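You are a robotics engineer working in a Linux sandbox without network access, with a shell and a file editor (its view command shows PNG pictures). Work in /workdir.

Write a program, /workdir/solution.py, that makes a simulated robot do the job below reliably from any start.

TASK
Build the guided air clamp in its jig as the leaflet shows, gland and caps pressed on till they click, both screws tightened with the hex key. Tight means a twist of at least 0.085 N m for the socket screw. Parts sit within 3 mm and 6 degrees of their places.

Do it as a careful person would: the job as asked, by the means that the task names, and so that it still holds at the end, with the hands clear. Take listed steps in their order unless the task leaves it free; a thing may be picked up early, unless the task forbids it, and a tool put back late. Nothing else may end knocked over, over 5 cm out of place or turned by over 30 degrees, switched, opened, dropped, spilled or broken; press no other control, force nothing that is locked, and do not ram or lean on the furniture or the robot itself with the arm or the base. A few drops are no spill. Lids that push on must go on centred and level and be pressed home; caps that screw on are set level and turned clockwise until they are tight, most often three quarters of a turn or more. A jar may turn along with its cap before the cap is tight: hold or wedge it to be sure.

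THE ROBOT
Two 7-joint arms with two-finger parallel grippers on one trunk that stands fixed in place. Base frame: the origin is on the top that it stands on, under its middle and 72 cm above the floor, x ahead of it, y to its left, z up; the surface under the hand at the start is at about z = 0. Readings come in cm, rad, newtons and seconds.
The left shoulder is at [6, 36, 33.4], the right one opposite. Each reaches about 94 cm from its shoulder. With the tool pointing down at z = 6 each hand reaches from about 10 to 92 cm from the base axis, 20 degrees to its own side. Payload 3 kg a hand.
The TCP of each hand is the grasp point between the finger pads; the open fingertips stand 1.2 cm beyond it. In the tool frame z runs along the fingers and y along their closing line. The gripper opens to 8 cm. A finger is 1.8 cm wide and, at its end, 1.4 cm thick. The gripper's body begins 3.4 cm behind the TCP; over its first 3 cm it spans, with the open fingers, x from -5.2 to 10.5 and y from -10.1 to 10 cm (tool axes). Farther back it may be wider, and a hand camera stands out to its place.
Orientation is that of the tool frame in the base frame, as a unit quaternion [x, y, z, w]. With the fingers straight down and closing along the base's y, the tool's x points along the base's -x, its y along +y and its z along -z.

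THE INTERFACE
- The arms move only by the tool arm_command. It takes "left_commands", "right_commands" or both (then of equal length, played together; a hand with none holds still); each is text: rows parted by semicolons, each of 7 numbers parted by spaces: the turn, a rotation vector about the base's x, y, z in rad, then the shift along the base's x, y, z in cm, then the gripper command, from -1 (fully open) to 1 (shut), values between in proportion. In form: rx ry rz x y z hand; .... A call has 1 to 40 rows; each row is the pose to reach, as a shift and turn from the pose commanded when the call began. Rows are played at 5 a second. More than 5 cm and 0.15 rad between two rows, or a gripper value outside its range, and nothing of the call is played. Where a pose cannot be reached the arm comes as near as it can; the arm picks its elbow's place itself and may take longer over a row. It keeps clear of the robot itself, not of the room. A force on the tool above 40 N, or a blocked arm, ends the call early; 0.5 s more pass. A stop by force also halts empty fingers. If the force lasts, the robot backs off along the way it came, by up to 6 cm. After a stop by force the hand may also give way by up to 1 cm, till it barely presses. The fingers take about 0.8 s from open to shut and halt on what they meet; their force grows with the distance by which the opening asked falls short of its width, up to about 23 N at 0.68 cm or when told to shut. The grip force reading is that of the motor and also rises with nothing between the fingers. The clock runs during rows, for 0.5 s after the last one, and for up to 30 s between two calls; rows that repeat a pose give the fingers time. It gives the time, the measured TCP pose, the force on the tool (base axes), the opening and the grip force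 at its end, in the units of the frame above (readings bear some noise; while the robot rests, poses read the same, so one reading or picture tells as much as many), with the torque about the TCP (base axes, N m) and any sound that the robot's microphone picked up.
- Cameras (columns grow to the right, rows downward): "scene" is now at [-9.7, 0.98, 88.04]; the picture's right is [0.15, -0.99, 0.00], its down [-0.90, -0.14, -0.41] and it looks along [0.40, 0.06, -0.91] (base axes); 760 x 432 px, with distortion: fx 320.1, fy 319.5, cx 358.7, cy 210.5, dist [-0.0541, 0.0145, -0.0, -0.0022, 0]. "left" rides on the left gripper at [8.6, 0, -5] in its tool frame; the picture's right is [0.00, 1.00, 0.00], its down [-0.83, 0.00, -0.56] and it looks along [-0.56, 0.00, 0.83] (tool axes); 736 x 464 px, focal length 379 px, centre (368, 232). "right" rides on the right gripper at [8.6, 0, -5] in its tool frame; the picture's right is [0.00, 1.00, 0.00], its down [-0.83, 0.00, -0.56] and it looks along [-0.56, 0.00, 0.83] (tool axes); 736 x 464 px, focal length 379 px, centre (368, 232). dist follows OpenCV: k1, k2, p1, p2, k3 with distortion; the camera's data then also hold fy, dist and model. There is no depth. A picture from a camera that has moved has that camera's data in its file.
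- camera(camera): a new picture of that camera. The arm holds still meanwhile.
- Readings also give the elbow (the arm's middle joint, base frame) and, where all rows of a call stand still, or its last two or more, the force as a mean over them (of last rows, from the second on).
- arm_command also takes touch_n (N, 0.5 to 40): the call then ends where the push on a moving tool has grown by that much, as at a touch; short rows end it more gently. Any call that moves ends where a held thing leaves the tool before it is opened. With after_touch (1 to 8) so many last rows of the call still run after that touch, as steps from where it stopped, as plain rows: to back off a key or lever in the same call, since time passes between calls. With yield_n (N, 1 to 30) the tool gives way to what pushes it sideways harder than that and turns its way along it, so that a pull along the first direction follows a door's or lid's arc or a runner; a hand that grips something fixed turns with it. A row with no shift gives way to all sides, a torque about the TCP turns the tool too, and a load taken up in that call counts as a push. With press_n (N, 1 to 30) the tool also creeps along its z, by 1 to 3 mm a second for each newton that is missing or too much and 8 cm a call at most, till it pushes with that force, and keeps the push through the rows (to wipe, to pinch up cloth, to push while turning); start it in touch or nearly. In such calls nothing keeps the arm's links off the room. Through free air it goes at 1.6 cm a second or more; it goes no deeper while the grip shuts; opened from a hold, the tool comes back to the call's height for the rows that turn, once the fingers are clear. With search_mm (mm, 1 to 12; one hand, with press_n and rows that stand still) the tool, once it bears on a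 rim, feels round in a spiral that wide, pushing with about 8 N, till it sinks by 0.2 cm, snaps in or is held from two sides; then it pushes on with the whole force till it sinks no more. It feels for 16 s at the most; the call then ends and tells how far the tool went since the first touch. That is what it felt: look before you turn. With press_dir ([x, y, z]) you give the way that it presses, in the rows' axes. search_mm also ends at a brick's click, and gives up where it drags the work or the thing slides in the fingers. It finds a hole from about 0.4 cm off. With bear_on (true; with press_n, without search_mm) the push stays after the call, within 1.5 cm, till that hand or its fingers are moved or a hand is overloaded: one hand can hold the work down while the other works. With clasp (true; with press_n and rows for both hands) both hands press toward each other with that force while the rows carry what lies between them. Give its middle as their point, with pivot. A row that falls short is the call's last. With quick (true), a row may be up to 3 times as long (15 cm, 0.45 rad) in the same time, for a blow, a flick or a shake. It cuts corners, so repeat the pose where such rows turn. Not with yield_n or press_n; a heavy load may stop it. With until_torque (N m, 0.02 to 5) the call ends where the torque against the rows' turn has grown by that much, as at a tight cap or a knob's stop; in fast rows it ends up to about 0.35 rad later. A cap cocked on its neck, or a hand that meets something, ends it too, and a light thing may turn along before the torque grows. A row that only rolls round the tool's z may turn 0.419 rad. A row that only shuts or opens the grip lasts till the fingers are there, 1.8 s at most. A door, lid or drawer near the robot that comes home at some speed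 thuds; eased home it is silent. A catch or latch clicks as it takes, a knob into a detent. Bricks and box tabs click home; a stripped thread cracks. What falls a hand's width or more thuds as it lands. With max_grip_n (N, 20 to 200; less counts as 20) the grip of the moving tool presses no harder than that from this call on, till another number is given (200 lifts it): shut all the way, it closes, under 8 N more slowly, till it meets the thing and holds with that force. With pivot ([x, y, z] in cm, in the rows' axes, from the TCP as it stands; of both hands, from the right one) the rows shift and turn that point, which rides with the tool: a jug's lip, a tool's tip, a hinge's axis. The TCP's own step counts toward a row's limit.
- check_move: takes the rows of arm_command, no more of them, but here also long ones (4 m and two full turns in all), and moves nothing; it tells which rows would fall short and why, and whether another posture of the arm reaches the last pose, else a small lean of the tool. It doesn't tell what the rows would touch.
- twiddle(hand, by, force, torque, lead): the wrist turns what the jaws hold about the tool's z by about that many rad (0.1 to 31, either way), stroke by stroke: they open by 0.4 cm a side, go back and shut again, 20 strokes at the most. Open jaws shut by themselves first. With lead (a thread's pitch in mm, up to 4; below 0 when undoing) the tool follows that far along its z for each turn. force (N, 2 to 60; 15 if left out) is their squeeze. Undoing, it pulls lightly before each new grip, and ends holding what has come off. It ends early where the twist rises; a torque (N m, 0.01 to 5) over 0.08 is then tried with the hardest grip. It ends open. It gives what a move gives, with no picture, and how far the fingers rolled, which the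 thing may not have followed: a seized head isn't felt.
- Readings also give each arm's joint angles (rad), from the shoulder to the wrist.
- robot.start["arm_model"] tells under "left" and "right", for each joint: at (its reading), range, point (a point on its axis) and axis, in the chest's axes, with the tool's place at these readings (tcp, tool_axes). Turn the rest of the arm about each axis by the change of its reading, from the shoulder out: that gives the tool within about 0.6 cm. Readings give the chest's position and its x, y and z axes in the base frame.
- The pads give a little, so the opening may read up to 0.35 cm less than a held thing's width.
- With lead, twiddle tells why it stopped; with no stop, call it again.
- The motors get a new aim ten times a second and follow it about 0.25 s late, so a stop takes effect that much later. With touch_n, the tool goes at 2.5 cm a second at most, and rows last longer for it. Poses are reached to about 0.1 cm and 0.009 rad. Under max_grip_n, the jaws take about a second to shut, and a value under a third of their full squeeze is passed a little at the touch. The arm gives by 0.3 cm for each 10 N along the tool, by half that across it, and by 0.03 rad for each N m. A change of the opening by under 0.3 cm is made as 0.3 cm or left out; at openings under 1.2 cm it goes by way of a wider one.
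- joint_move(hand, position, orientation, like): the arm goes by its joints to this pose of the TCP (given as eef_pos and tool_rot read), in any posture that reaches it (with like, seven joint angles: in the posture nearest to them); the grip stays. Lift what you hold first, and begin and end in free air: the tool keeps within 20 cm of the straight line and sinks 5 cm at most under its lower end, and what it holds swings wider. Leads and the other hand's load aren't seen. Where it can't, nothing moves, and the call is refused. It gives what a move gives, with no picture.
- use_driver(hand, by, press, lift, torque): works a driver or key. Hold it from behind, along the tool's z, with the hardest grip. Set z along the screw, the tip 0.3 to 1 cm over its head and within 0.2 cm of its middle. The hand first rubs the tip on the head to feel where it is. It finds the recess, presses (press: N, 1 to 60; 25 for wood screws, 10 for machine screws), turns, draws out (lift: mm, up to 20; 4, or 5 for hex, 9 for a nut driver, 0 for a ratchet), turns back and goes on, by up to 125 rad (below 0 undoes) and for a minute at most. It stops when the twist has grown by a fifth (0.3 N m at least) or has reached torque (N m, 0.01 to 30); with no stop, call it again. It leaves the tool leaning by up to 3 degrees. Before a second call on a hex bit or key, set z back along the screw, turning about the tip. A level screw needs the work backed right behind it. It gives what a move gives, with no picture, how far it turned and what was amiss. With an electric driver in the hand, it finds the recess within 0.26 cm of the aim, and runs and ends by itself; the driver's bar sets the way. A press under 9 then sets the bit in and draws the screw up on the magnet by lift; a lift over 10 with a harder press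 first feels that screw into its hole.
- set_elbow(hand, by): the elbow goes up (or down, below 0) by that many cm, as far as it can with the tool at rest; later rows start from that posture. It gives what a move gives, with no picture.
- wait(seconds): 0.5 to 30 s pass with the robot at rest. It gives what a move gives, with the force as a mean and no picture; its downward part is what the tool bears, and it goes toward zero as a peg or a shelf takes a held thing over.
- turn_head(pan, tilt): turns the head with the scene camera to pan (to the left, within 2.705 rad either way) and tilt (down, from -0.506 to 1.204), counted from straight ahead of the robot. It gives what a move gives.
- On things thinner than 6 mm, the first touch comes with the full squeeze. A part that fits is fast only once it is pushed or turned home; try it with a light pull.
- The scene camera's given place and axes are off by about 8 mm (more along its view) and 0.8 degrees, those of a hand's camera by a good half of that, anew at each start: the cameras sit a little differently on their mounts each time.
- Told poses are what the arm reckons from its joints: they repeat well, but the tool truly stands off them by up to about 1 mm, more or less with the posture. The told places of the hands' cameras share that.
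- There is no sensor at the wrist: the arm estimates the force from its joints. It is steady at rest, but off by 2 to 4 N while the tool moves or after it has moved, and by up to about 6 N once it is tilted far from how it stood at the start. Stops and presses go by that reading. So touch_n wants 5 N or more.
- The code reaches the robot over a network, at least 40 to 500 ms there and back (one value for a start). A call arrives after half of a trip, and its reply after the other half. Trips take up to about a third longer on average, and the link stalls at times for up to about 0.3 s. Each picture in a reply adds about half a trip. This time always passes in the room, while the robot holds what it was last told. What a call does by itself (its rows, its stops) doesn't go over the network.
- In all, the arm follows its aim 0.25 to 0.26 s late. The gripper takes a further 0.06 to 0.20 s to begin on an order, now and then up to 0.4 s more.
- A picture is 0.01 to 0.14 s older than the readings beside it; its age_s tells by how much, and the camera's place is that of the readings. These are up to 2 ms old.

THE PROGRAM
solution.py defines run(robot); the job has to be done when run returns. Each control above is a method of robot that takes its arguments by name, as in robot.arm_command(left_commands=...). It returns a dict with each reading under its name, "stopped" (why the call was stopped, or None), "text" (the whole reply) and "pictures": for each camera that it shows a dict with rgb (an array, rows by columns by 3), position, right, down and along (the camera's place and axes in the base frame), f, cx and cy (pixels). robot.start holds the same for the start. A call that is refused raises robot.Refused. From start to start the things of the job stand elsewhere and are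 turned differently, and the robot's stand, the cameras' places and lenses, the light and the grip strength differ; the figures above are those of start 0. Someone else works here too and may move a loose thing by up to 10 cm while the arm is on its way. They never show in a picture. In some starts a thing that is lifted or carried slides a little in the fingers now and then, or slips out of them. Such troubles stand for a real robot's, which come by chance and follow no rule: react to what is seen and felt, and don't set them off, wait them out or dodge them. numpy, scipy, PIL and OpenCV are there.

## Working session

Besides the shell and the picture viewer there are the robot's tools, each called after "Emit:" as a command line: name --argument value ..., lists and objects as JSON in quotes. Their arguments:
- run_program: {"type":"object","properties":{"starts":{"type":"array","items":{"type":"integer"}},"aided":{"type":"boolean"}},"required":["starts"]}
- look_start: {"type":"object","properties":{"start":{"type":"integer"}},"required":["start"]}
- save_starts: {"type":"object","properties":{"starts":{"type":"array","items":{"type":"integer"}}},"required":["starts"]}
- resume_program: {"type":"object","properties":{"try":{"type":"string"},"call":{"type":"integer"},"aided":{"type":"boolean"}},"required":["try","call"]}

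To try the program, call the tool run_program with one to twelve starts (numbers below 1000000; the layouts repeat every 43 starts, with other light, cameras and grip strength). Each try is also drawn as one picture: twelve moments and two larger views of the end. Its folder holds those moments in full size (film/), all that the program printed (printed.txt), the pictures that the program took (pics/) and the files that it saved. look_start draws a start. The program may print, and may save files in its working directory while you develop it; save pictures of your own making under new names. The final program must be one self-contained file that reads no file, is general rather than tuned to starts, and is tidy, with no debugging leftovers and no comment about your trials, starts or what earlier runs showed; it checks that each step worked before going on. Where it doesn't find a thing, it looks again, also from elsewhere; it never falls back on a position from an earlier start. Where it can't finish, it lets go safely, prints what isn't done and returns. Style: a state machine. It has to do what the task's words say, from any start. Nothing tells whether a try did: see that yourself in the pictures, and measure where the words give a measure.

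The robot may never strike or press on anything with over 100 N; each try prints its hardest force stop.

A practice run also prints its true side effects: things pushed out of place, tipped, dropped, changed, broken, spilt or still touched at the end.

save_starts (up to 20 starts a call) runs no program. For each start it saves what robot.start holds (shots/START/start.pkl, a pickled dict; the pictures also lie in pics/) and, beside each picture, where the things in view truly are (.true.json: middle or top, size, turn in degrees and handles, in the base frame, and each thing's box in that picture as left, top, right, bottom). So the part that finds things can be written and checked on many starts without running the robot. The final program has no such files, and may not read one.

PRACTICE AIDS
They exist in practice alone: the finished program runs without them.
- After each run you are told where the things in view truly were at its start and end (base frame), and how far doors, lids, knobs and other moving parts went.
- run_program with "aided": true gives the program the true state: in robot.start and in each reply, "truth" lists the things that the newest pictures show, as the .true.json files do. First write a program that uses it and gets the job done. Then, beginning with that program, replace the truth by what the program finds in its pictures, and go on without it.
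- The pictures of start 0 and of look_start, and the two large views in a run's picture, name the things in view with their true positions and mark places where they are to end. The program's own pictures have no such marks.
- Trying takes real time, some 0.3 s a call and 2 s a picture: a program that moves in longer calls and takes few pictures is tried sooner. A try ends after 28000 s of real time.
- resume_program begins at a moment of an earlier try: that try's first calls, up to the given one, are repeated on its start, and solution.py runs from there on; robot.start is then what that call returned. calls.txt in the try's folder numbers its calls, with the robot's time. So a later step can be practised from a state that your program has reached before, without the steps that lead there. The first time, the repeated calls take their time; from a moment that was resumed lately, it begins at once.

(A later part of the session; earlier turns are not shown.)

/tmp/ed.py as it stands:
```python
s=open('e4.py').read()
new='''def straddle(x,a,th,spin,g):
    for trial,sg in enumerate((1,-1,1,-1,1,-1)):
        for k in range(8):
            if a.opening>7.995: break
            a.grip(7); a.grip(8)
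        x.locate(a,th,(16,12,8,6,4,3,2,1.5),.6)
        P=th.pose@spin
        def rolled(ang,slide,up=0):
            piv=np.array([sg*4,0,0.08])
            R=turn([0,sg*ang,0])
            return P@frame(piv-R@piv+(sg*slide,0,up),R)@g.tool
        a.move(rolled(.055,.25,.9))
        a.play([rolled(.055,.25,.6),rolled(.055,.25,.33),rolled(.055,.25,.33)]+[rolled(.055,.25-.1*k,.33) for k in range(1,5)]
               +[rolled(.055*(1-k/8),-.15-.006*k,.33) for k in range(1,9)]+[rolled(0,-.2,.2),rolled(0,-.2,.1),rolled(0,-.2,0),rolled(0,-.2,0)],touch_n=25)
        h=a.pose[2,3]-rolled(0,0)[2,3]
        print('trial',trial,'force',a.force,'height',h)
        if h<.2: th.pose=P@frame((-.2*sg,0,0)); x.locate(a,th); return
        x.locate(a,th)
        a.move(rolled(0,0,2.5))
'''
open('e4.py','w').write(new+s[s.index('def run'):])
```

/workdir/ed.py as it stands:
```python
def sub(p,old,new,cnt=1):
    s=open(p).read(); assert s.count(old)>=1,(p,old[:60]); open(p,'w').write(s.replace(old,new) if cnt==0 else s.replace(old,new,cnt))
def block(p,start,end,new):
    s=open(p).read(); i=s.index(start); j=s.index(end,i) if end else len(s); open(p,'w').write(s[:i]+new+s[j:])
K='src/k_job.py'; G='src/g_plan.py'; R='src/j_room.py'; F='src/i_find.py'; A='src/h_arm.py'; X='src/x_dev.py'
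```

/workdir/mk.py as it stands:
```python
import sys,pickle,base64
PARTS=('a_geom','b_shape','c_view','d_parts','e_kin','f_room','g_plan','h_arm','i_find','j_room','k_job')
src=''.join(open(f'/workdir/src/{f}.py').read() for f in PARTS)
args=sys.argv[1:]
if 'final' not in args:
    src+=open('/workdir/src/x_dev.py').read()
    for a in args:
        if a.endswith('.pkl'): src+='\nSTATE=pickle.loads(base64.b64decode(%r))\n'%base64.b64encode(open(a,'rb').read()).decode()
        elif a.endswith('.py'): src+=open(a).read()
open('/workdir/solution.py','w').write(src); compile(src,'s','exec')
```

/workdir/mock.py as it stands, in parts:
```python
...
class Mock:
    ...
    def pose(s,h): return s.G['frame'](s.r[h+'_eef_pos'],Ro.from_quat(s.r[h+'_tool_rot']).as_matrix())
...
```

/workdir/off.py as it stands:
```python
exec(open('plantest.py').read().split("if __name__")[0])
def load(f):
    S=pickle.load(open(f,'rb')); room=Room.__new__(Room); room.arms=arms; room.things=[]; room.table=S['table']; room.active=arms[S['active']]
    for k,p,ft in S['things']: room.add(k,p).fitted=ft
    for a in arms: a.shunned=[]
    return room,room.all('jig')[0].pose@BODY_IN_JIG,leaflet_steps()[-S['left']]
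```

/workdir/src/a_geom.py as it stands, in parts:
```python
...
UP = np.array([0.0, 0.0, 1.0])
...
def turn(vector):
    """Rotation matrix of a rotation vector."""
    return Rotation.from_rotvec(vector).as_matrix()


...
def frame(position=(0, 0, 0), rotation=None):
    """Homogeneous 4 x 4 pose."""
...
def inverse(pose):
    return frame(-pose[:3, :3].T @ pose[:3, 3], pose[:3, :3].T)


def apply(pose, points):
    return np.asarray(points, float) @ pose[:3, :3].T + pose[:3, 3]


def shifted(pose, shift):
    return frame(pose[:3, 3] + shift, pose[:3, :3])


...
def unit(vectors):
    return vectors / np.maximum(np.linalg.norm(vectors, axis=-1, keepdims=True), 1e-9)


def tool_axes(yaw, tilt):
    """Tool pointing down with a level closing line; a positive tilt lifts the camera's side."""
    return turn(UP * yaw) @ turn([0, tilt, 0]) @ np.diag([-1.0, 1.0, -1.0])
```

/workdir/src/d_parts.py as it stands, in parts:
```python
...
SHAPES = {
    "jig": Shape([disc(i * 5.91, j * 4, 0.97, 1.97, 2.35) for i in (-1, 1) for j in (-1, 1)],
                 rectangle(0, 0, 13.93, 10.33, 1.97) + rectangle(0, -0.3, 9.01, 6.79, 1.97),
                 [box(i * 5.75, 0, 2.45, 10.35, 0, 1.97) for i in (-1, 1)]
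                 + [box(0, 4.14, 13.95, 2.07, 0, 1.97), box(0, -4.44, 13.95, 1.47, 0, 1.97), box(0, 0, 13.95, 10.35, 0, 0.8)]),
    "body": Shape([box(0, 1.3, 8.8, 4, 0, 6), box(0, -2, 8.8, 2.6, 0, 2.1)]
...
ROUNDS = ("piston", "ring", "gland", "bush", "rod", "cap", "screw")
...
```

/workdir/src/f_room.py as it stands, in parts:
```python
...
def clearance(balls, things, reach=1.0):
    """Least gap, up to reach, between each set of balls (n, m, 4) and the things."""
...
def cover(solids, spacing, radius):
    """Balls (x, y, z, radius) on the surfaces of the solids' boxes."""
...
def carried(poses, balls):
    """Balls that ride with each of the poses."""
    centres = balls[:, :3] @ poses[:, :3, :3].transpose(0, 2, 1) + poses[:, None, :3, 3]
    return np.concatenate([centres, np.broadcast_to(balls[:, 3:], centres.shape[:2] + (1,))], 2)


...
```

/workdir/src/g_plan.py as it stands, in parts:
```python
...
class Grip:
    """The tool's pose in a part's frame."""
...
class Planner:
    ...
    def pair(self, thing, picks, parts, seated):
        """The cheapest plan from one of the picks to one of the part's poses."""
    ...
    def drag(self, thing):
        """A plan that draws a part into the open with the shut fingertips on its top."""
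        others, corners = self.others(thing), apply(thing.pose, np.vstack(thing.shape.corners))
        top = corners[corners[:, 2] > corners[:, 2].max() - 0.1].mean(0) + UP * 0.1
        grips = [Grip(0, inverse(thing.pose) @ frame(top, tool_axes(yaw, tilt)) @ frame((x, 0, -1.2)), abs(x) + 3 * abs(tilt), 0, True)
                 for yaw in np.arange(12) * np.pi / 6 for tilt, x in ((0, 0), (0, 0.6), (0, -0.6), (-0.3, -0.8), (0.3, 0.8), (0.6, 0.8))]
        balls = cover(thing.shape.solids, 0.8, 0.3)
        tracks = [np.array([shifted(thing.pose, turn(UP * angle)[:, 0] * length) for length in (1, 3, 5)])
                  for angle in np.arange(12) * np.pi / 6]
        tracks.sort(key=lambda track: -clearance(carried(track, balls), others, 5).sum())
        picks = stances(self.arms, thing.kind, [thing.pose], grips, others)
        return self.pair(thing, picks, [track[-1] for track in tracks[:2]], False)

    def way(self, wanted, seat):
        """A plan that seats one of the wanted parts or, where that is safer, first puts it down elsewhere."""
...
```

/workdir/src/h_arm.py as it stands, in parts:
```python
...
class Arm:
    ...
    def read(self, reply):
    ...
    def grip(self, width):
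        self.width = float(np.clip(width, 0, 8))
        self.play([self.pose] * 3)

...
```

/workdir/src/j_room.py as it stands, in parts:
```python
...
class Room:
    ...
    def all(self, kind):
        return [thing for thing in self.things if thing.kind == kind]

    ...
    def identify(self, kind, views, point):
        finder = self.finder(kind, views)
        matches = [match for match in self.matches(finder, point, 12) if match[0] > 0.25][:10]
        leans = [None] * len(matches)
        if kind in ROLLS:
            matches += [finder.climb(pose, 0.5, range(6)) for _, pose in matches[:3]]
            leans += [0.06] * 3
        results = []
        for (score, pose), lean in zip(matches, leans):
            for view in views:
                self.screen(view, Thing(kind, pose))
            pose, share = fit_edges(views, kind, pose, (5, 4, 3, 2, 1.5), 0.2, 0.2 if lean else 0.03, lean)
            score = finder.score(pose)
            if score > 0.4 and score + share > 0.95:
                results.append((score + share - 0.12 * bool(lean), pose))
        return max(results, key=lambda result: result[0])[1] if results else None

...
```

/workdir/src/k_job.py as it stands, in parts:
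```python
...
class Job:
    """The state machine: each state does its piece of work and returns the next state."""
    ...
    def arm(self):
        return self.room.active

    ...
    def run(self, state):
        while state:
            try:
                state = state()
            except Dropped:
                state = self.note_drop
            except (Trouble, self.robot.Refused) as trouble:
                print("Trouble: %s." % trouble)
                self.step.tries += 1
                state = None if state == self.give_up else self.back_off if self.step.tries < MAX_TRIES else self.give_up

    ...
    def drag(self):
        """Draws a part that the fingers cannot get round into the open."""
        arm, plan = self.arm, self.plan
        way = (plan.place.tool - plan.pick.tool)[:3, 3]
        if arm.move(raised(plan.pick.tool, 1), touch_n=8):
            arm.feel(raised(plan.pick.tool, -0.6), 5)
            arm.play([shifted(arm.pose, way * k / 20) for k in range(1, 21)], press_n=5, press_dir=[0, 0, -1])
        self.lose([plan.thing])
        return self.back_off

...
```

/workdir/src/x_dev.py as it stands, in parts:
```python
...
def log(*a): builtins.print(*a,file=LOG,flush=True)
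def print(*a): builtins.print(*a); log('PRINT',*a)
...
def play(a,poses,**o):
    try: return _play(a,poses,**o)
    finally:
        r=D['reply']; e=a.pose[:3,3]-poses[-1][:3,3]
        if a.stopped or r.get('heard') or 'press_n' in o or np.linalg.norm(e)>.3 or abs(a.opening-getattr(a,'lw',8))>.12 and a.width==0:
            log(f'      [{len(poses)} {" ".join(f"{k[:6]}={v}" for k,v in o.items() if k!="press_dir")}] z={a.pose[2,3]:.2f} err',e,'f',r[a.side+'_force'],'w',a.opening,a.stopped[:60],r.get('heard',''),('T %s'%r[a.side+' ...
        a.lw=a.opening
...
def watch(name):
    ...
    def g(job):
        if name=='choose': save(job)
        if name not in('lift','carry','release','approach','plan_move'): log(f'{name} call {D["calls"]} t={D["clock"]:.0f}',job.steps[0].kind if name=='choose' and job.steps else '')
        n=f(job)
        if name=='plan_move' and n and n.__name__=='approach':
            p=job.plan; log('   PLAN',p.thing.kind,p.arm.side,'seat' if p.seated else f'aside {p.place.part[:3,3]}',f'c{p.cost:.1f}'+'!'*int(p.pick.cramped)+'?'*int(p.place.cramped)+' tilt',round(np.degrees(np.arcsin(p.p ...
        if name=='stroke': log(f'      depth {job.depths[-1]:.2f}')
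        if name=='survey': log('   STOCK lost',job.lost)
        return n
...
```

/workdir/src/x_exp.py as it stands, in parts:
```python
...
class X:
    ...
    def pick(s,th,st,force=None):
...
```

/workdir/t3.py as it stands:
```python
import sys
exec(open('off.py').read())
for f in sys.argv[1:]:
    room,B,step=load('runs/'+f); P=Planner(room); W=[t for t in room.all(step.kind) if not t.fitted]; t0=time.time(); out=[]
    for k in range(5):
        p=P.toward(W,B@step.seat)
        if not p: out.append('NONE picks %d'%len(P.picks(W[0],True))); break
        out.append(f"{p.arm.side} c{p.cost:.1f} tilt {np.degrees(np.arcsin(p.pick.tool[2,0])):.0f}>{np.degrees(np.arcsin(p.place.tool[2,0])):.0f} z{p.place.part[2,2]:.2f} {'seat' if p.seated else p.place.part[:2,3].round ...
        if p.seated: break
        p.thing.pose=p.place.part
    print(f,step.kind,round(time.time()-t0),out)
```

```bash
cd /workdir; cat runs/052_start9/log.txt | grep -v "roll \|depth\|measure_w\|seen_in" | cut -c1-200 | head -90
```

```text
choose call 0 t=0 screw
   PLAN screw right aside [24.22 18.02  0.29] c2.8 tilt 34 from [27.79 13.79  0.41] grip [2.01 0.02 3.61] w 0
      [5 ] z=26.44 err [ 0.04 -0.07 -0.04] f [2.9, -0.9, -0.6] w 0.0   
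drag call 5 t=938 
      [20 press_=5] z=1.56 err [ 0.15 -0.07 -0.4 ] f [8.3, -1.3, 4.4] w 0.0   
back_off call 8 t=955 
search call 10 t=960 
   SEEK screw [27.79 13.79  0.41] -> (array([28.08, 16.07,  0.41]), 'tilt', 87, 'TRUE [28.0, 16.1, 0.4] tilt 86 yaw 169.0') v5
choose call 19 t=971 screw
   PLAN screw right aside [23.54 17.91  0.3 ] c1.6 tilt 0 from [28.08 16.07  0.41] grip [1.76 0.58 3.71] w 0
drag call 22 t=976 
      [11 touch_=8] z=3.31 err [-0.04 -0.03  0.04] f [2.7, -1.7, -0.8] w 0.0   
      [14 touch_=5] z=2.25 err [-0.04 -0.04  0.58] f [3.5, -0.8, 0.9] w 0.0 stopped in row 12 (right hand): the force on the tool change  
      [20 press_=5] z=1.28 err [ 0.26  0.02 -0.97] f [3.6, -0.6, -0.2] w 0.0 stopped in row 20 (right hand): the force on the tool passed  
back_off call 25 t=993 
search call 27 t=997 
   SEEK screw [28.08 16.07  0.41] -> (array([27.78, 16.18,  0.41]), 'tilt', 87, 'TRUE [27.7, 16.2, 0.4] tilt 86 yaw 174.0') v10
choose call 40 t=1012 screw
   PLAN screw right aside [22.98 18.07  0.31] c1.2 tilt 0 from [27.78 16.18  0.41] grip [1.77 0.6  3.63] w 0
drag call 43 t=1016 
      [11 touch_=8] z=3.30 err [-0.02  0.05  0.04] f [1.8, -1.0, -0.2] w 0.0   
      [14 touch_=5] z=2.24 err [0.02 0.02 0.58] f [1.9, -1.2, 0.9] w 0.0 stopped in row 11 (right hand): the force on the tool change  
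      [20 press_=5] z=1.27 err [ 0.09 -0.04 -0.97] f [7.9, -5.2, 5.5] w 0.0   
back_off call 46 t=1032 
search call 48 t=1037 
   SEEK screw [27.78 16.18  0.41] -> (array([26.97, 16.27,  0.3 ]), 'tilt', 83, 'TRUE [26.9, 16.3, 0.4] tilt 86 yaw -12.0') v15
choose call 61 t=1052 screw
   PLAN screw right aside [22.12 18.15  0.08] c0.1 tilt 0 from [26.97 16.27  0.3 ] grip [1.77 0.   3.8 ] w 0
drag call 64 t=1057 
      [11 touch_=8] z=3.19 err [ 0.1  -0.04 -0.08] f [1.8, -0.9, 0.0] w 0.0   
      [13 touch_=5] z=2.24 err [ 0.01 -0.01  0.57] f [1.2, -0.7, 0.0] w 0.0 stopped in row 12 (right hand): the force on the tool change  
      [20 press_=5] z=1.31 err [ 1.01  0.07 -0.93] f [1.6, -1.0, 0.1] w 0.31 stopped in row 19 (right hand): the force on the tool passed  
back_off call 67 t=1073 
search call 69 t=1078 
   SEEK screw [26.97 16.27  0.3 ] -> (array([25.31, 16.53,  0.42]), 'tilt', 86, 'TRUE [25.3, 16.5, 0.4] tilt 86 yaw 177.0') v20
choose call 78 t=1087 screw
   PLAN screw right aside [21.64 12.95  0.29] c1.2 tilt 35 from [25.31 16.53  0.42] grip [1.08 0.   3.57] w 1
grasp call 81 t=1092 
      sight v22 [ 0.1  -0.02 -0.  ] [ 0.2 -0.  -0.1] 0.57/81
      sight v22 [ 0.1  -0.02 -0.  ] [0.1 0.  0. ] 0.57/81
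      [3 ] z=1.61 err [0.   0.01 0.01] f [3.9, -0.7, -1.4] w 0.87   
set_down call 89 t=1104 
      inspect v23 [-0.03 -0.01 -0.02] [ 0.  -0.3  0. ] 0.68/37
      inspect v23 [-0.05 -0.01 -0.03] [ 0.  -2.5  0. ] 0.72/39
      inspect v23 [-0.04 -0.   -0.06] [ 0.  -0.4  0. ] 0.62/37
      inspect v23 [ 0.   -0.    0.02] [-0.  -0.7  0. ] 0.62/37
      inspect v23 [-0.09 -0.   -0.12] [ 0.  -2.8  0. ] 0.74/39
      inspect v23 [0.04 0.   0.05] [-0.   0.1 -0. ] 0.60/42
      inspect v23 [ 0.   -0.    0.03] [0.  0.3 0. ] 0.70/37
      [15 touch_=6] z=1.61 err [ 0.01 -0.    0.34] f [2.4, -0.9, 1.2] w 0.87 stopped in row 15 (right hand): the force on the tool change  
      height -0.01
      sight v24 [ 0.02 -0.13 -0.  ] [-0.3  0.5 -0.4] 0.66/96
      sight v24 [-0.11 -0.04 -0.  ] [-0.9  1.5 -3.9] 0.49/96
choose call 97 t=1118 screw
   PLAN screw right aside [22.   0.   0.7] c9.3! tilt -15 from [20.04 11.87  0.41] grip [ 0.95 -0.    3.57] w 1
grasp call 100 t=1125 
      sight v26 [-0.17  0.02 -0.  ] [-0.4  0.8  1.4] 0.76/89
      [3 ] z=1.46 err [ 0.1  -0.03 -0.03] f [3.0, 1.1, -0.7] w 0.84   
set_down call 109 t=1140 
      inspect v27 [ 0.03 -0.01  0.03] [ 0.  -0.7  0.1] 0.51/55
      inspect v27 [ 0.   -0.02  0.07] [0.1 0.4 0.1] 0.57/53
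      inspect v27 [ 0.03 -0.01  0.05] [ 0.  -0.9  0. ] 0.55/51
      inspect v27 [ 0.02 -0.02  0.04] [0.  0.5 0. ] 0.42/60
      inspect v27 [-0.02 -0.02  0.01] [0.  1.4 0.1] 0.54/52
      inspect v27 [ 0.09 -0.01  0.15] [ 0.   1.5 -0. ] 0.70/27
      inspect v27 [ 0.05 -0.01  0.1 ] [ 0.  -0.1  0. ] 0.45/62
      height -0.41
      sight v28 [-0.07 -0.09 -0.  ] [ 0.  0. -0.] 0.52/85
      sight v28 [-0.03 -0.17 -0.  ] [-0. -0.  0.] 0.62/85
choose call 117 t=1153 screw
   PLAN screw right seat c1.3 tilt 40 from [21.93 -0.18  2.6 ] grip [ 0.4  -0.    4.25] w 1
grasp call 120 t=1157 
      sight v30 [ 0.08 -0.07 -0.  ] [ 0.  0. -0.] 0.60/83
      sight v30 [ 0.08 -0.07 -0.  ] [-0.  0. -0.] 0.61/83
      [3 ] z=4.92 err [0.   0.   0.01] f [3.5, -0.3, -0.5] w 0.87   
insert call 128 t=1169 
      inspect v31 [ 0.07 -0.01  0.11] [ 0.1 -1.3  0. ] 0.67/48
      inspect v31 [ 0.03 -0.01  0.06] [ 0.  -1.3  0. ] 0.71/48
      inspect v31 [ 0.05 -0.02  0.08] [ 0.1 -5.4  0. ] 0.74/50
      inspect v31 [ 0.01 -0.    0.02] [0.  0.3 0. ] 0.58/43
      inspect v31 [-0.01 -0.    0.02] [ 0.  -1.2  0. ] 0.58/48
      inspect v31 [ 0.09 -0.01  0.12] [ 0.  -0.1  0. ] 0.35/46
      inspect v31 [ 0.02 -0.    0.03] [ 0.  -0.1  0. ] 0.62/21
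      height -0.10
check_seat call 135 t=1181 
      SEAT screw 0.52 v32
choose call 137 t=1183 key
   PLAN key right seat c0.5 tilt 0 from [ 43.99 -17.15   7.42] grip [-0.    0.   13.45] w 1.92
grasp call 140 t=1186 
      sight v34 [ 0.03 -0.07 -0.01] [ 0.  -0.  -0.3] 0.89/54
```

```bash
cd /workdir && python - <<'E'
exec(open('ed.py').read())
sub(G,'''        tracks = [np.array([shifted(thing.pose, turn(UP * angle)[:, 0] * length) for length in (1, 3, 5)])
                  for angle in np.arange(12) * np.pi / 6]
''','''        ways = [turn(UP * k * np.pi / 6)[:, 0] for k in range(12)]
        if thing.kind in ROUNDS and not thing.plumb:
            ways = [unit(thing.pose[:3, 2] * (1, 1, 0)) * sign for sign in (-1, 1)]  # any other way it would roll
        tracks = [np.array([shifted(thing.pose, way * length) for length in (1, 3, 5, 7)]) for way in ways]
''')
sub(G,'''[track[-1] for track in tracks[:2]], False)''','''[track[-1] for track in tracks[:1 + len(tracks) // 6]], False)''')
sub(K,'''            arm.play([shifted(arm.pose, way * k / 20) for k in range(1, 21)], press_n=5, press_dir=[0, 0, -1])
''','''            arm.play([shifted(arm.pose, way * k / 20 - UP * 0.2) for k in range(21)], touch_n=20)
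''')
E
cat > x_stop.py <<'E'

def stop(job): raise SystemExit
Job.lift=stop
E
python mk.py runs/051_start9/s0166.pkl x_stop.py
```

```text
(no output)
```

Emit:
resume_program --try "051_start9" --call 523 --aided true

```text
start 9: the program ran to its end; ended at 976 s after 20 calls; force stops 0; side effects: none; picture: runs/053_start9/film.png
truly, at the start (base frame, cm): cylinder body middle [17.9, 21.8, 3.0], turned -61.0 degrees; piston middle [22.2, 33.2, 5.2], turned -67.0 degrees; bumper ring middle [32.4, 23.1, 0.5], turned 151.0 degrees; guide bush middle [43.2, 44.7, 1.3], turned 113.0 degrees; guide rod middle [44.0, 35.5, 5.6], turned -90.0 degrees; guide bush middle [53.8, 41.8, 1.3], turned 155.0 degrees; guide rod middle [44.0, 29.5, 5.6], turned -90.0 degrees; push plate middle [30.9, -33.4, 0.6], turned 121.0 degrees; seal plate middle [49.4, -0.9, 0.4], turned 98.0 degrees; port block middle [15.7, 1.0, 1.5], turned 138.0 degrees; rod gland middle [36.0, 48.7, 0.9], turned 114.0 degrees; lock cap middle [26.9, 19.2, 0.8], turned -166.0 degrees; lock cap middle [27.1, -13.5, 0.8], turned 178.0 degrees; lock cap middle [27.8, -18.4, 0.8], turned -14.0 degrees; socket screw middle [42.9, -24.6, 1.9], turned 10.0 degrees; socket screw middle [45.2, 20.2, 2.0], turned 112.0 degrees
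truly, at the end (base frame, cm): cylinder body middle [33.7, 10.0, 3.8], turned -89.0 degrees; guide bush middle [34.9, 13.0, 6.5], turned 158.0 degrees; guide bush middle [35.0, 7.0, 6.5], turned 23.0 degrees; push plate middle [35.0, 10.0, 10.4], turned -89.0 degrees; seal plate middle [31.7, 9.9, 3.4], turned 91.0 degrees; port block middle [31.7, 9.9, 5.2], turned -89.0 degrees; rod gland middle [35.0, 10.0, 6.9], turned 114.0 degrees; lock cap middle [35.0, 10.0, 11.8], turned 178.0 degrees; lock cap middle [35.0, 7.1, 11.8], turned -137.0 degrees; lock cap middle [34.9, 13.0, 11.8], turned 63.0 degrees; socket screw middle [31.7, 7.0, 4.8], turned -142.0 degrees; socket screw middle [28.0, 16.1, 0.4], turned 169.0 degrees; leaflet middle [64.3, 10.5, 13.3], turned -95.0 degrees
Not done: fit the screw, tighten a screw, tighten a screw, put the key back.
```

```bash
cd /workdir; cat runs/053_start9/log.txt | grep -v "roll \|depth\|measure_w\|seen_in" | cut -c1-200 | head -60
```

```text
choose call 0 t=0 screw
   PLAN screw right aside [25.73  9.12  0.29] c2.8 tilt 34 from [27.79 13.79  0.41] grip [2.01 0.02 3.61] w 0
      [5 ] z=26.42 err [ 0.01  0.01 -0.08] f [2.6, -1.4, -1.7] w 0.0   
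drag call 5 t=938 
back_off call 8 t=955 
search call 10 t=960 
   SEEK screw [27.79 13.79  0.41] -> (array([28.12, 16.03,  0.42]), 'tilt', 86, 'TRUE [28.0, 16.1, 0.4] tilt 86 yaw 169.0') v5
choose call 19 t=972 screw
give_up call 19 t=972 
PRINT Not done: fit the screw, tighten a screw, tighten a screw, put the key back.
END 976.2
```

```bash
cd /workdir && python mk.py && cat > t4.py <<'E'
exec(open('off.py').read())
room,B,step=load('runs/053_start9/s0019.pkl'); P=Planner(room); W=[t for t in room.all(step.kind) if not t.fitted]
t=W[0]; print(t.pose, t.middle)
_st=stances
def stances(*a):
    r=_st(*a); print('stances',len(a[2]),len(a[3]),'->',len(r), [p[:3,3] for p in a[2]][:2]); return r
print(P.drag(t))
E
python t4.py
```

```text
[[ 0.986  0.012 -0.166 28.434]
 [-0.166  0.069 -0.984 17.895]
 [-0.     0.998  0.07   0.282]
 [ 0.     0.     0.     1.   ]] [28.119 16.025  0.415]
stances 1 72 -> 2 [array([28.434, 17.895,  0.282])]
stances 1 1 -> 0 [array([29.595, 24.798,  0.282])]
None
```

```bash
cd /workdir && python - <<'E'
exec(open('ed.py').read())
block(G,'    def drag(self, thing):','    def way(self, wanted','''    def drag(self, thing):
        """A plan that draws a part into the open with the shut fingertips on its top."""
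        others, corners = self.others(thing), apply(thing.pose, np.vstack(thing.shape.corners))
        top = corners[corners[:, 2] > corners[:, 2].max() - 0.1].mean(0) + UP * 0.1
        grips = [Grip(0, inverse(thing.pose) @ frame(top, tool_axes(yaw, tilt)) @ frame((x, 0, -1.2)), abs(x) + abs(tilt), 0, True)
                 for yaw in np.arange(24) * np.pi / 12
                 for tilt, x in ((0, 0), (0, 0.6), (0, -0.6), (-0.3, -0.8), (0.3, 0.8), (0.6, 0.8), (0.9, 0.8))]
        ways = [turn(UP * k * np.pi / 4)[:, 0] for k in range(8)]
        if thing.kind in ROUNDS and not thing.plumb:
            ways = [unit(thing.pose[:3, 2] * (1, 1, 0)) * sign for sign in (-1, 1)]  # any other way it would roll
        tracks = [np.array([shifted(thing.pose, way * length) for length in (1, 3, 5, 7)]) for way in ways]
        tracks.sort(key=lambda track: -clearance(carried(track, cover(thing.shape.solids, 0.8, 0.3)), others, 5).sum())
        picks = stances(self.arms, thing.kind, [thing.pose], grips, others)
        return next(filter(None, (self.pair(thing, picks, track[-1:], False) for track in tracks[:4])), None)

''')
E
python mk.py && python t4.py; python t3.py 053_start9/s0019.pkl;  python mk.py runs/051_start9/s0166.pkl x_stop.py
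```

```text
[[ 0.986  0.012 -0.166 28.434]
 [-0.166  0.069 -0.984 17.895]
 [-0.     0.998  0.07   0.282]
 [ 0.     0.     0.     1.   ]] [28.119 16.025  0.415]
stances 1 168 -> 6 [array([28.434, 17.895,  0.282])]
stances 1 4 -> 2 [array([29.595, 24.798,  0.282])]
<__main__.Plan object at 0x7fbd177af250>
053_start9/s0019.pkl screw 10 ['right c4.5 tilt 52>52 z0.07 [30. 25.]', 'right c0.4 tilt 25>25 z0.06 [22. 13.]', 'right c9.2 tilt -15>71 z1.00 [22.  0.]', 'right c1.3 tilt 40>40 z1.00 seat']
```

Emit:
resume_program --try "051_start9" --call 523 --aided true

```text
start 9: the program ran to its end; ended at 1307 s after 185 calls; force stops 1, the hardest at 40 N; side effects: none; picture: runs/054_start9/film.png
truly, at the start (base frame, cm): cylinder body middle [17.9, 21.8, 3.0], turned -61.0 degrees; piston middle [22.2, 33.2, 5.2], turned -67.0 degrees; bumper ring middle [32.4, 23.1, 0.5], turned 151.0 degrees; guide bush middle [43.2, 44.7, 1.3], turned 113.0 degrees; guide rod middle [44.0, 35.5, 5.6], turned -90.0 degrees; guide bush middle [53.8, 41.8, 1.3], turned 155.0 degrees; guide rod middle [44.0, 29.5, 5.6], turned -90.0 degrees; push plate middle [30.9, -33.4, 0.6], turned 121.0 degrees; seal plate middle [49.4, -0.9, 0.4], turned 98.0 degrees; port block middle [15.7, 1.0, 1.5], turned 138.0 degrees; rod gland middle [36.0, 48.7, 0.9], turned 114.0 degrees; lock cap middle [26.9, 19.2, 0.8], turned -166.0 degrees; lock cap middle [27.1, -13.5, 0.8], turned 178.0 degrees; lock cap middle [27.8, -18.4, 0.8], turned -14.0 degrees; socket screw middle [42.9, -24.6, 1.9], turned 10.0 degrees; socket screw middle [45.2, 20.2, 2.0], turned 112.0 degrees
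truly, at the end (base frame, cm): cylinder body middle [33.7, 10.0, 3.8], turned -89.0 degrees; guide bush middle [34.9, 13.0, 6.5], turned 158.0 degrees; guide bush middle [35.0, 7.0, 6.5], turned 23.0 degrees; push plate middle [35.0, 10.0, 10.4], turned -89.0 degrees; seal plate middle [31.7, 9.9, 3.4], turned 91.0 degrees; port block middle [31.7, 9.9, 5.2], turned -89.0 degrees; rod gland middle [35.0, 10.0, 6.9], turned 114.0 degrees; lock cap middle [35.0, 10.0, 11.8], turned 178.0 degrees; lock cap middle [35.0, 7.1, 11.8], turned -137.0 degrees; lock cap middle [34.9, 13.0, 11.8], turned 63.0 degrees; socket screw middle [31.7, 7.0, 4.8], turned -142.0 degrees; socket screw middle [28.0, 16.1, 0.4], turned 169.0 degrees; leaflet middle [64.3, 10.5, 13.3], turned -95.0 degrees
Not done: fit the screw, tighten a screw, tighten a screw, put the key back.
```

```bash
cd /workdir; cat runs/054_start9/log.txt | grep -v "roll \|depth\|measure_w\|seen_in" | cut -c1-200 | head -60
```

```text
choose call 0 t=0 screw
   PLAN screw right aside [25.73  9.12  0.29] c1.6 tilt 34 from [27.79 13.79  0.41] grip [2.01 0.02 3.61] w 0
      [5 ] z=26.39 err [-0.02  0.03 -0.11] f [2.5, -1.0, -1.2] w 0.0   
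drag call 5 t=939 
back_off call 8 t=956 
search call 10 t=960 
   SEEK screw [27.79 13.79  0.41] -> (array([28.05, 15.99,  0.19]), 'tilt', 81, 'TRUE [28.0, 16.1, 0.4] tilt 86 yaw 169.0') v5
choose call 19 t=970 screw
   PLAN screw right aside [30.09 24.63 -0.1 ] c3.1 tilt 34 from [28.05 15.99  0.19] grip [2.   0.02 3.89] w 0
drag call 22 t=976 
      [11 touch_=8] z=3.50 err [ 0.06 -0.01  0.02] f [2.9, -1.5, -0.6] w 0.0   
      [14 touch_=5] z=2.76 err [0.01 0.02 0.88] f [3.6, -1.4, -0.6] w 0.0 stopped in row 9 (right hand): the force on the tool changed  
      [21 touch_=20] z=2.76 err [-1.62 -6.27  0.2 ] f [0.4, -4.4, 1.6] w 0.0 stopped in row 4 (right hand): the force on the tool changed  
back_off call 25 t=989 
search call 27 t=993 
   SEEK screw [28.05 15.99  0.19] -> (array([28.12, 16.02,  0.42]), 'tilt', 85, 'TRUE [28.0, 16.1, 0.4] tilt 86 yaw 169.0') v10
choose call 36 t=1005 screw
   PLAN screw right aside [29.67 24.78  0.25] c4.4 tilt 52 from [28.12 16.02  0.42] grip [1.93 0.4  3.81] w 0
      [5 ] z=26.51 err [ 0.05 -0.11  0.08] f [2.9, -1.2, -0.3] w 0.0   
drag call 41 t=1014 
      [14 touch_=5] z=2.63 err [-0.03  0.03  0.73] f [2.1, -1.2, -0.3] w 0.0 stopped in row 10 (right hand): the force on the tool change  
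      [21 touch_=20] z=2.57 err [-1.25 -6.72  0.14] f [0.0, -2.5, 1.9] w 0.0 stopped in row 4 (right hand): the force on the tool changed  
back_off call 44 t=1027 
search call 46 t=1032 
   SEEK screw [28.12 16.02  0.42] -> (array([28.05, 16.06,  0.4 ]), 'tilt', 87, 'TRUE [28.0, 16.1, 0.4] tilt 86 yaw 169.0') v15
choose call 55 t=1045 screw
   PLAN screw right aside [29.57 24.83  0.29] c4.5 tilt 52 from [28.05 16.06  0.4 ] grip [1.93 0.4  3.77] w 0
      [5 ] z=26.51 err [-0.08  0.01  0.01] f [3.1, -0.6, -1.7] w 0.0   
drag call 60 t=1054 
      [13 touch_=5] z=2.58 err [0.02 0.04 0.74] f [2.0, 0.3, 0.0] w 0.0 stopped in row 9 (right hand): the force on the tool changed  
      [21 touch_=20] z=2.47 err [-1.3  -6.58  0.09] f [1.3, 0.8, 1.5] w 0.0 stopped in row 4 (right hand): the force on the tool changed  
back_off call 63 t=1066 
search call 65 t=1070 
   SEEK screw [28.05 16.06  0.4 ] -> (array([28.03, 16.07,  0.41]), 'tilt', 86, 'TRUE [28.0, 16.1, 0.4] tilt 86 yaw 169.0') v20
choose call 74 t=1082 screw
   PLAN screw right aside [29.94 24.76  0.26] c3.1 tilt 34 from [28.03 16.07  0.41] grip [2.01 0.02 3.62] w 0
drag call 77 t=1088 
      [11 touch_=8] z=3.47 err [-0.01 -0.04 -0.08] f [3.0, -1.9, -1.8] w 0.0   
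      [13 touch_=5] z=2.79 err [-0.    0.    0.84] f [3.3, -0.6, -1.6] w 0.0 stopped in row 9 (right hand): the force on the tool changed  
      [21 touch_=20] z=2.78 err [-1.5  -6.57  0.19] f [2.9, 0.6, -1.3] w 0.0 stopped in row 4 (right hand): the force on the tool passed   
back_off call 80 t=1100 
search call 82 t=1104 
   SEEK screw [28.03 16.07  0.41] -> (array([28.03, 16.07,  0.4 ]), 'tilt', 87, 'TRUE [28.0, 16.1, 0.4] tilt 86 yaw 169.0') v25
choose call 91 t=1116 screw
   PLAN screw right aside [29.86 24.78  0.3 ] c3.3 tilt 34 from [28.03 16.07  0.4 ] grip [2.01 0.02 3.59] w 0
drag call 94 t=1122 
      [11 touch_=8] z=3.48 err [ 0.01 -0.01 -0.03] f [2.8, 0.3, -0.2] w 0.0   
      [14 touch_=5] z=2.81 err [0.02 0.03 0.9 ] f [2.6, 1.1, -0.1] w 0.0 stopped in row 8 (right hand): the force on the tool changed  
      [21 touch_=20] z=2.73 err [-1.52 -6.31  0.12] f [0.5, -2.1, 3.0] w 0.0 stopped in row 5 (right hand): the force on the tool changed  
back_off call 97 t=1135 
search call 99 t=1139 
   SEEK screw [28.03 16.07  0.4 ] -> (array([28.19, 16.03,  0.41]), 'tilt', 86, 'TRUE [28.0, 16.1, 0.4] tilt 86 yaw 169.0') v30
choose call 108 t=1151 screw
   PLAN screw right aside [29.9  24.76  0.29] c4.8 tilt 52 from [28.19 16.03  0.41] grip [1.93 0.4  3.79] w 0
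      [5 ] z=26.50 err [ 0.02 -0.02  0.07] f [3.2, -0.8, -0.9] w 0.0   
drag call 113 t=1160 
      [14 touch_=5] z=2.65 err [-0.06  0.01  0.79] f [4.3, -1.4, -0.6] w 0.0 stopped in row 10 (right hand): the force on the tool change  
      [21 touch_=20] z=2.57 err [-1.4  -6.66  0.12] f [1.9, -1.9, 0.8] w 0.0 stopped in row 4 (right hand): the force on the tool changed  
back_off call 116 t=1173 
      [11 ] z=21.88 err [ 0.23 -0.16 -0.12] f [2.9, -0.3, 0.2] w 0.81   
```

```bash
cd /workdir && python - <<'E'
exec(open('ed.py').read())
sub(G,'''        return next(filter(None, (self.pair(thing, picks, track[-1:], False) for track in tracks[:4])), None)
''','''        for track in tracks[:4]:
            free = [pick for pick in picks if clearance(carried(track @ pick.grip.tool, pick.grip.fingers), others).min() > 0]
            plan = self.pair(thing, free, track[-1:], False)
            if plan:
                return plan
        return None
''')
E
python mk.py && python t3.py 053_start9/s0019.pkl;  python mk.py runs/051_start9/s0166.pkl x_stop.py
```

```text
053_start9/s0019.pkl screw 3 ['right c10.2 tilt 52>52 z0.07 [27. 11.]', 'right c1.5 tilt 34>34 z0.07 [26.  4.]', 'right c4.2 tilt -20>66 z1.00 seat']
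```

Emit:
resume_program --try "051_start9" --call 523 --aided true

```text
start 9: the program ran to its end; ended at 1069 s after 71 calls; force stops 0; side effects: block screw is still touched; picture: runs/055_start9/film.png
truly, at the start (base frame, cm): cylinder body middle [17.9, 21.8, 3.0], turned -61.0 degrees; piston middle [22.2, 33.2, 5.2], turned -67.0 degrees; bumper ring middle [32.4, 23.1, 0.5], turned 151.0 degrees; guide bush middle [43.2, 44.7, 1.3], turned 113.0 degrees; guide rod middle [44.0, 35.5, 5.6], turned -90.0 degrees; guide bush middle [53.8, 41.8, 1.3], turned 155.0 degrees; guide rod middle [44.0, 29.5, 5.6], turned -90.0 degrees; push plate middle [30.9, -33.4, 0.6], turned 121.0 degrees; seal plate middle [49.4, -0.9, 0.4], turned 98.0 degrees; port block middle [15.7, 1.0, 1.5], turned 138.0 degrees; rod gland middle [36.0, 48.7, 0.9], turned 114.0 degrees; lock cap middle [26.9, 19.2, 0.8], turned -166.0 degrees; lock cap middle [27.1, -13.5, 0.8], turned 178.0 degrees; lock cap middle [27.8, -18.4, 0.8], turned -14.0 degrees; socket screw middle [42.9, -24.6, 1.9], turned 10.0 degrees; socket screw middle [45.2, 20.2, 2.0], turned 112.0 degrees
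truly, at the end (base frame, cm): cylinder body middle [33.7, 10.0, 3.8], turned -89.0 degrees; push plate middle [35.0, 10.0, 10.4], turned -89.0 degrees; seal plate middle [31.7, 9.9, 3.4], turned 91.0 degrees; port block middle [31.7, 9.9, 5.2], turned -89.0 degrees; rod gland middle [35.0, 10.0, 6.9], turned 114.0 degrees; lock cap middle [35.0, 10.0, 11.8], turned 178.0 degrees; lock cap middle [34.9, 13.0, 11.8], turned 63.0 degrees; socket screw middle [24.7, 13.7, 0.4], turned -70.0 degrees; leaflet middle [64.3, 10.5, 13.3], turned -95.0 degrees
```

```bash
cd /workdir; cat runs/055_start9/log.txt | grep -v "roll \|depth\|measure_w\|seen_in" | cut -c1-170 | head -40
```

```text
choose call 0 t=0 screw
   PLAN screw right aside [25.73  9.12  0.29] c1.6 tilt 34 from [27.79 13.79  0.41] grip [2.01 0.02 3.61] w 0
      [5 ] z=26.42 err [-0.01  0.04 -0.08] f [2.7, -1.3, -1.4] w 0.0   
drag call 5 t=939 
back_off call 8 t=955 
search call 10 t=960 
   SEEK screw [27.79 13.79  0.41] -> (array([28.18, 16.01,  0.04]), 'tilt', 85, 'TRUE [28.0, 16.1, 0.4] tilt 86 yaw 169.0') v5
choose call 19 t=970 screw
   PLAN screw right aside [27.16 11.01 -0.11] c13.2? tilt 52 from [28.18 16.01  0.04] grip [1.94 0.43 3.71] w 0
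      [5 ] z=26.46 err [ 0.06 -0.02  0.03] f [3.7, -1.3, -1.3] w 0.0   
drag call 26 t=979 
      [14 touch_=5] z=2.39 err [0.09 0.07 0.87] f [5.2, -1.4, 1.2] w 0.0 stopped in row 9 (right hand): the force on the tool changed  
back_off call 29 t=995 
search call 31 t=1000 
   SEEK screw [28.18 16.01  0.04] -> (array([27.14, 13.29,  1.91]), 'tilt', 180, 'TRUE [27.1, 13.3, 1.9] tilt 180 yaw 129.0') v10
choose call 42 t=1015 screw
   PLAN screw right aside [20.14 13.29  3.81] c0.0 tilt 0 from [27.14 13.29  1.91] grip [ 0.   0.  -1.3] w 0
drag call 45 t=1020 
      [9 touch_=8] z=6.12 err [-0.04 -0.02  0.01] f [2.6, -2.1, -0.1] w 0.0   
      [14 touch_=5] z=5.07 err [0.01 0.03 0.56] f [2.8, -0.7, -1.0] w 0.0 stopped in row 13 (right hand): the force on the tool change  
back_off call 48 t=1035 
search call 50 t=1039 
   SEEK screw [27.14 13.29  1.91] -> (array([24.69, 13.69,  0.4 ]), 'tilt', 86, 'TRUE [24.6, 13.7, 0.4] tilt 86 yaw -72.0') v15
choose call 61 t=1051 screw
   PLAN screw right aside [21.64 12.95  0.29] c0.7 tilt 30 from [24.69 13.69  0.4 ] grip [1.08 0.   3.57] w 1
grasp call 66 t=1062 
      sight v17 [ 0.06  0.06 -0.01] [ 0.1 -2.7  0. ] 0.67/94
      sight v17 [ 0.06  0.05 -0.01] [ 0.1 -2.8  0. ] 0.67/94
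      [3 ] z=1.67 err [0.   0.01 0.01] f [2.4, -0.6, -0.3] w 0.87   
END 1069.4
```

```bash
cd /workdir && python - <<'E'
exec(open('ed.py').read())
sub(R,'''            if score > 0.4 and score + share > 0.95:''','''            if score > 0.4 and score + share > 0.95 and apply(pose, np.vstack(SHAPES[kind].corners))[:, 2].min() > -0.2:''')
sub(K,'''            except (Trouble, self.robot.Refused) as trouble:''','''            except (Trouble, self.robot.Refused, ValueError, IndexError) as trouble:''')
sub(X,'''        n=f(job)
''','''        try: n=f(job)
        except (ValueError,IndexError): log('PRINT BUG',traceback.format_exc()); raise
''')
E
python mk.py
```

```text
(no output)
```

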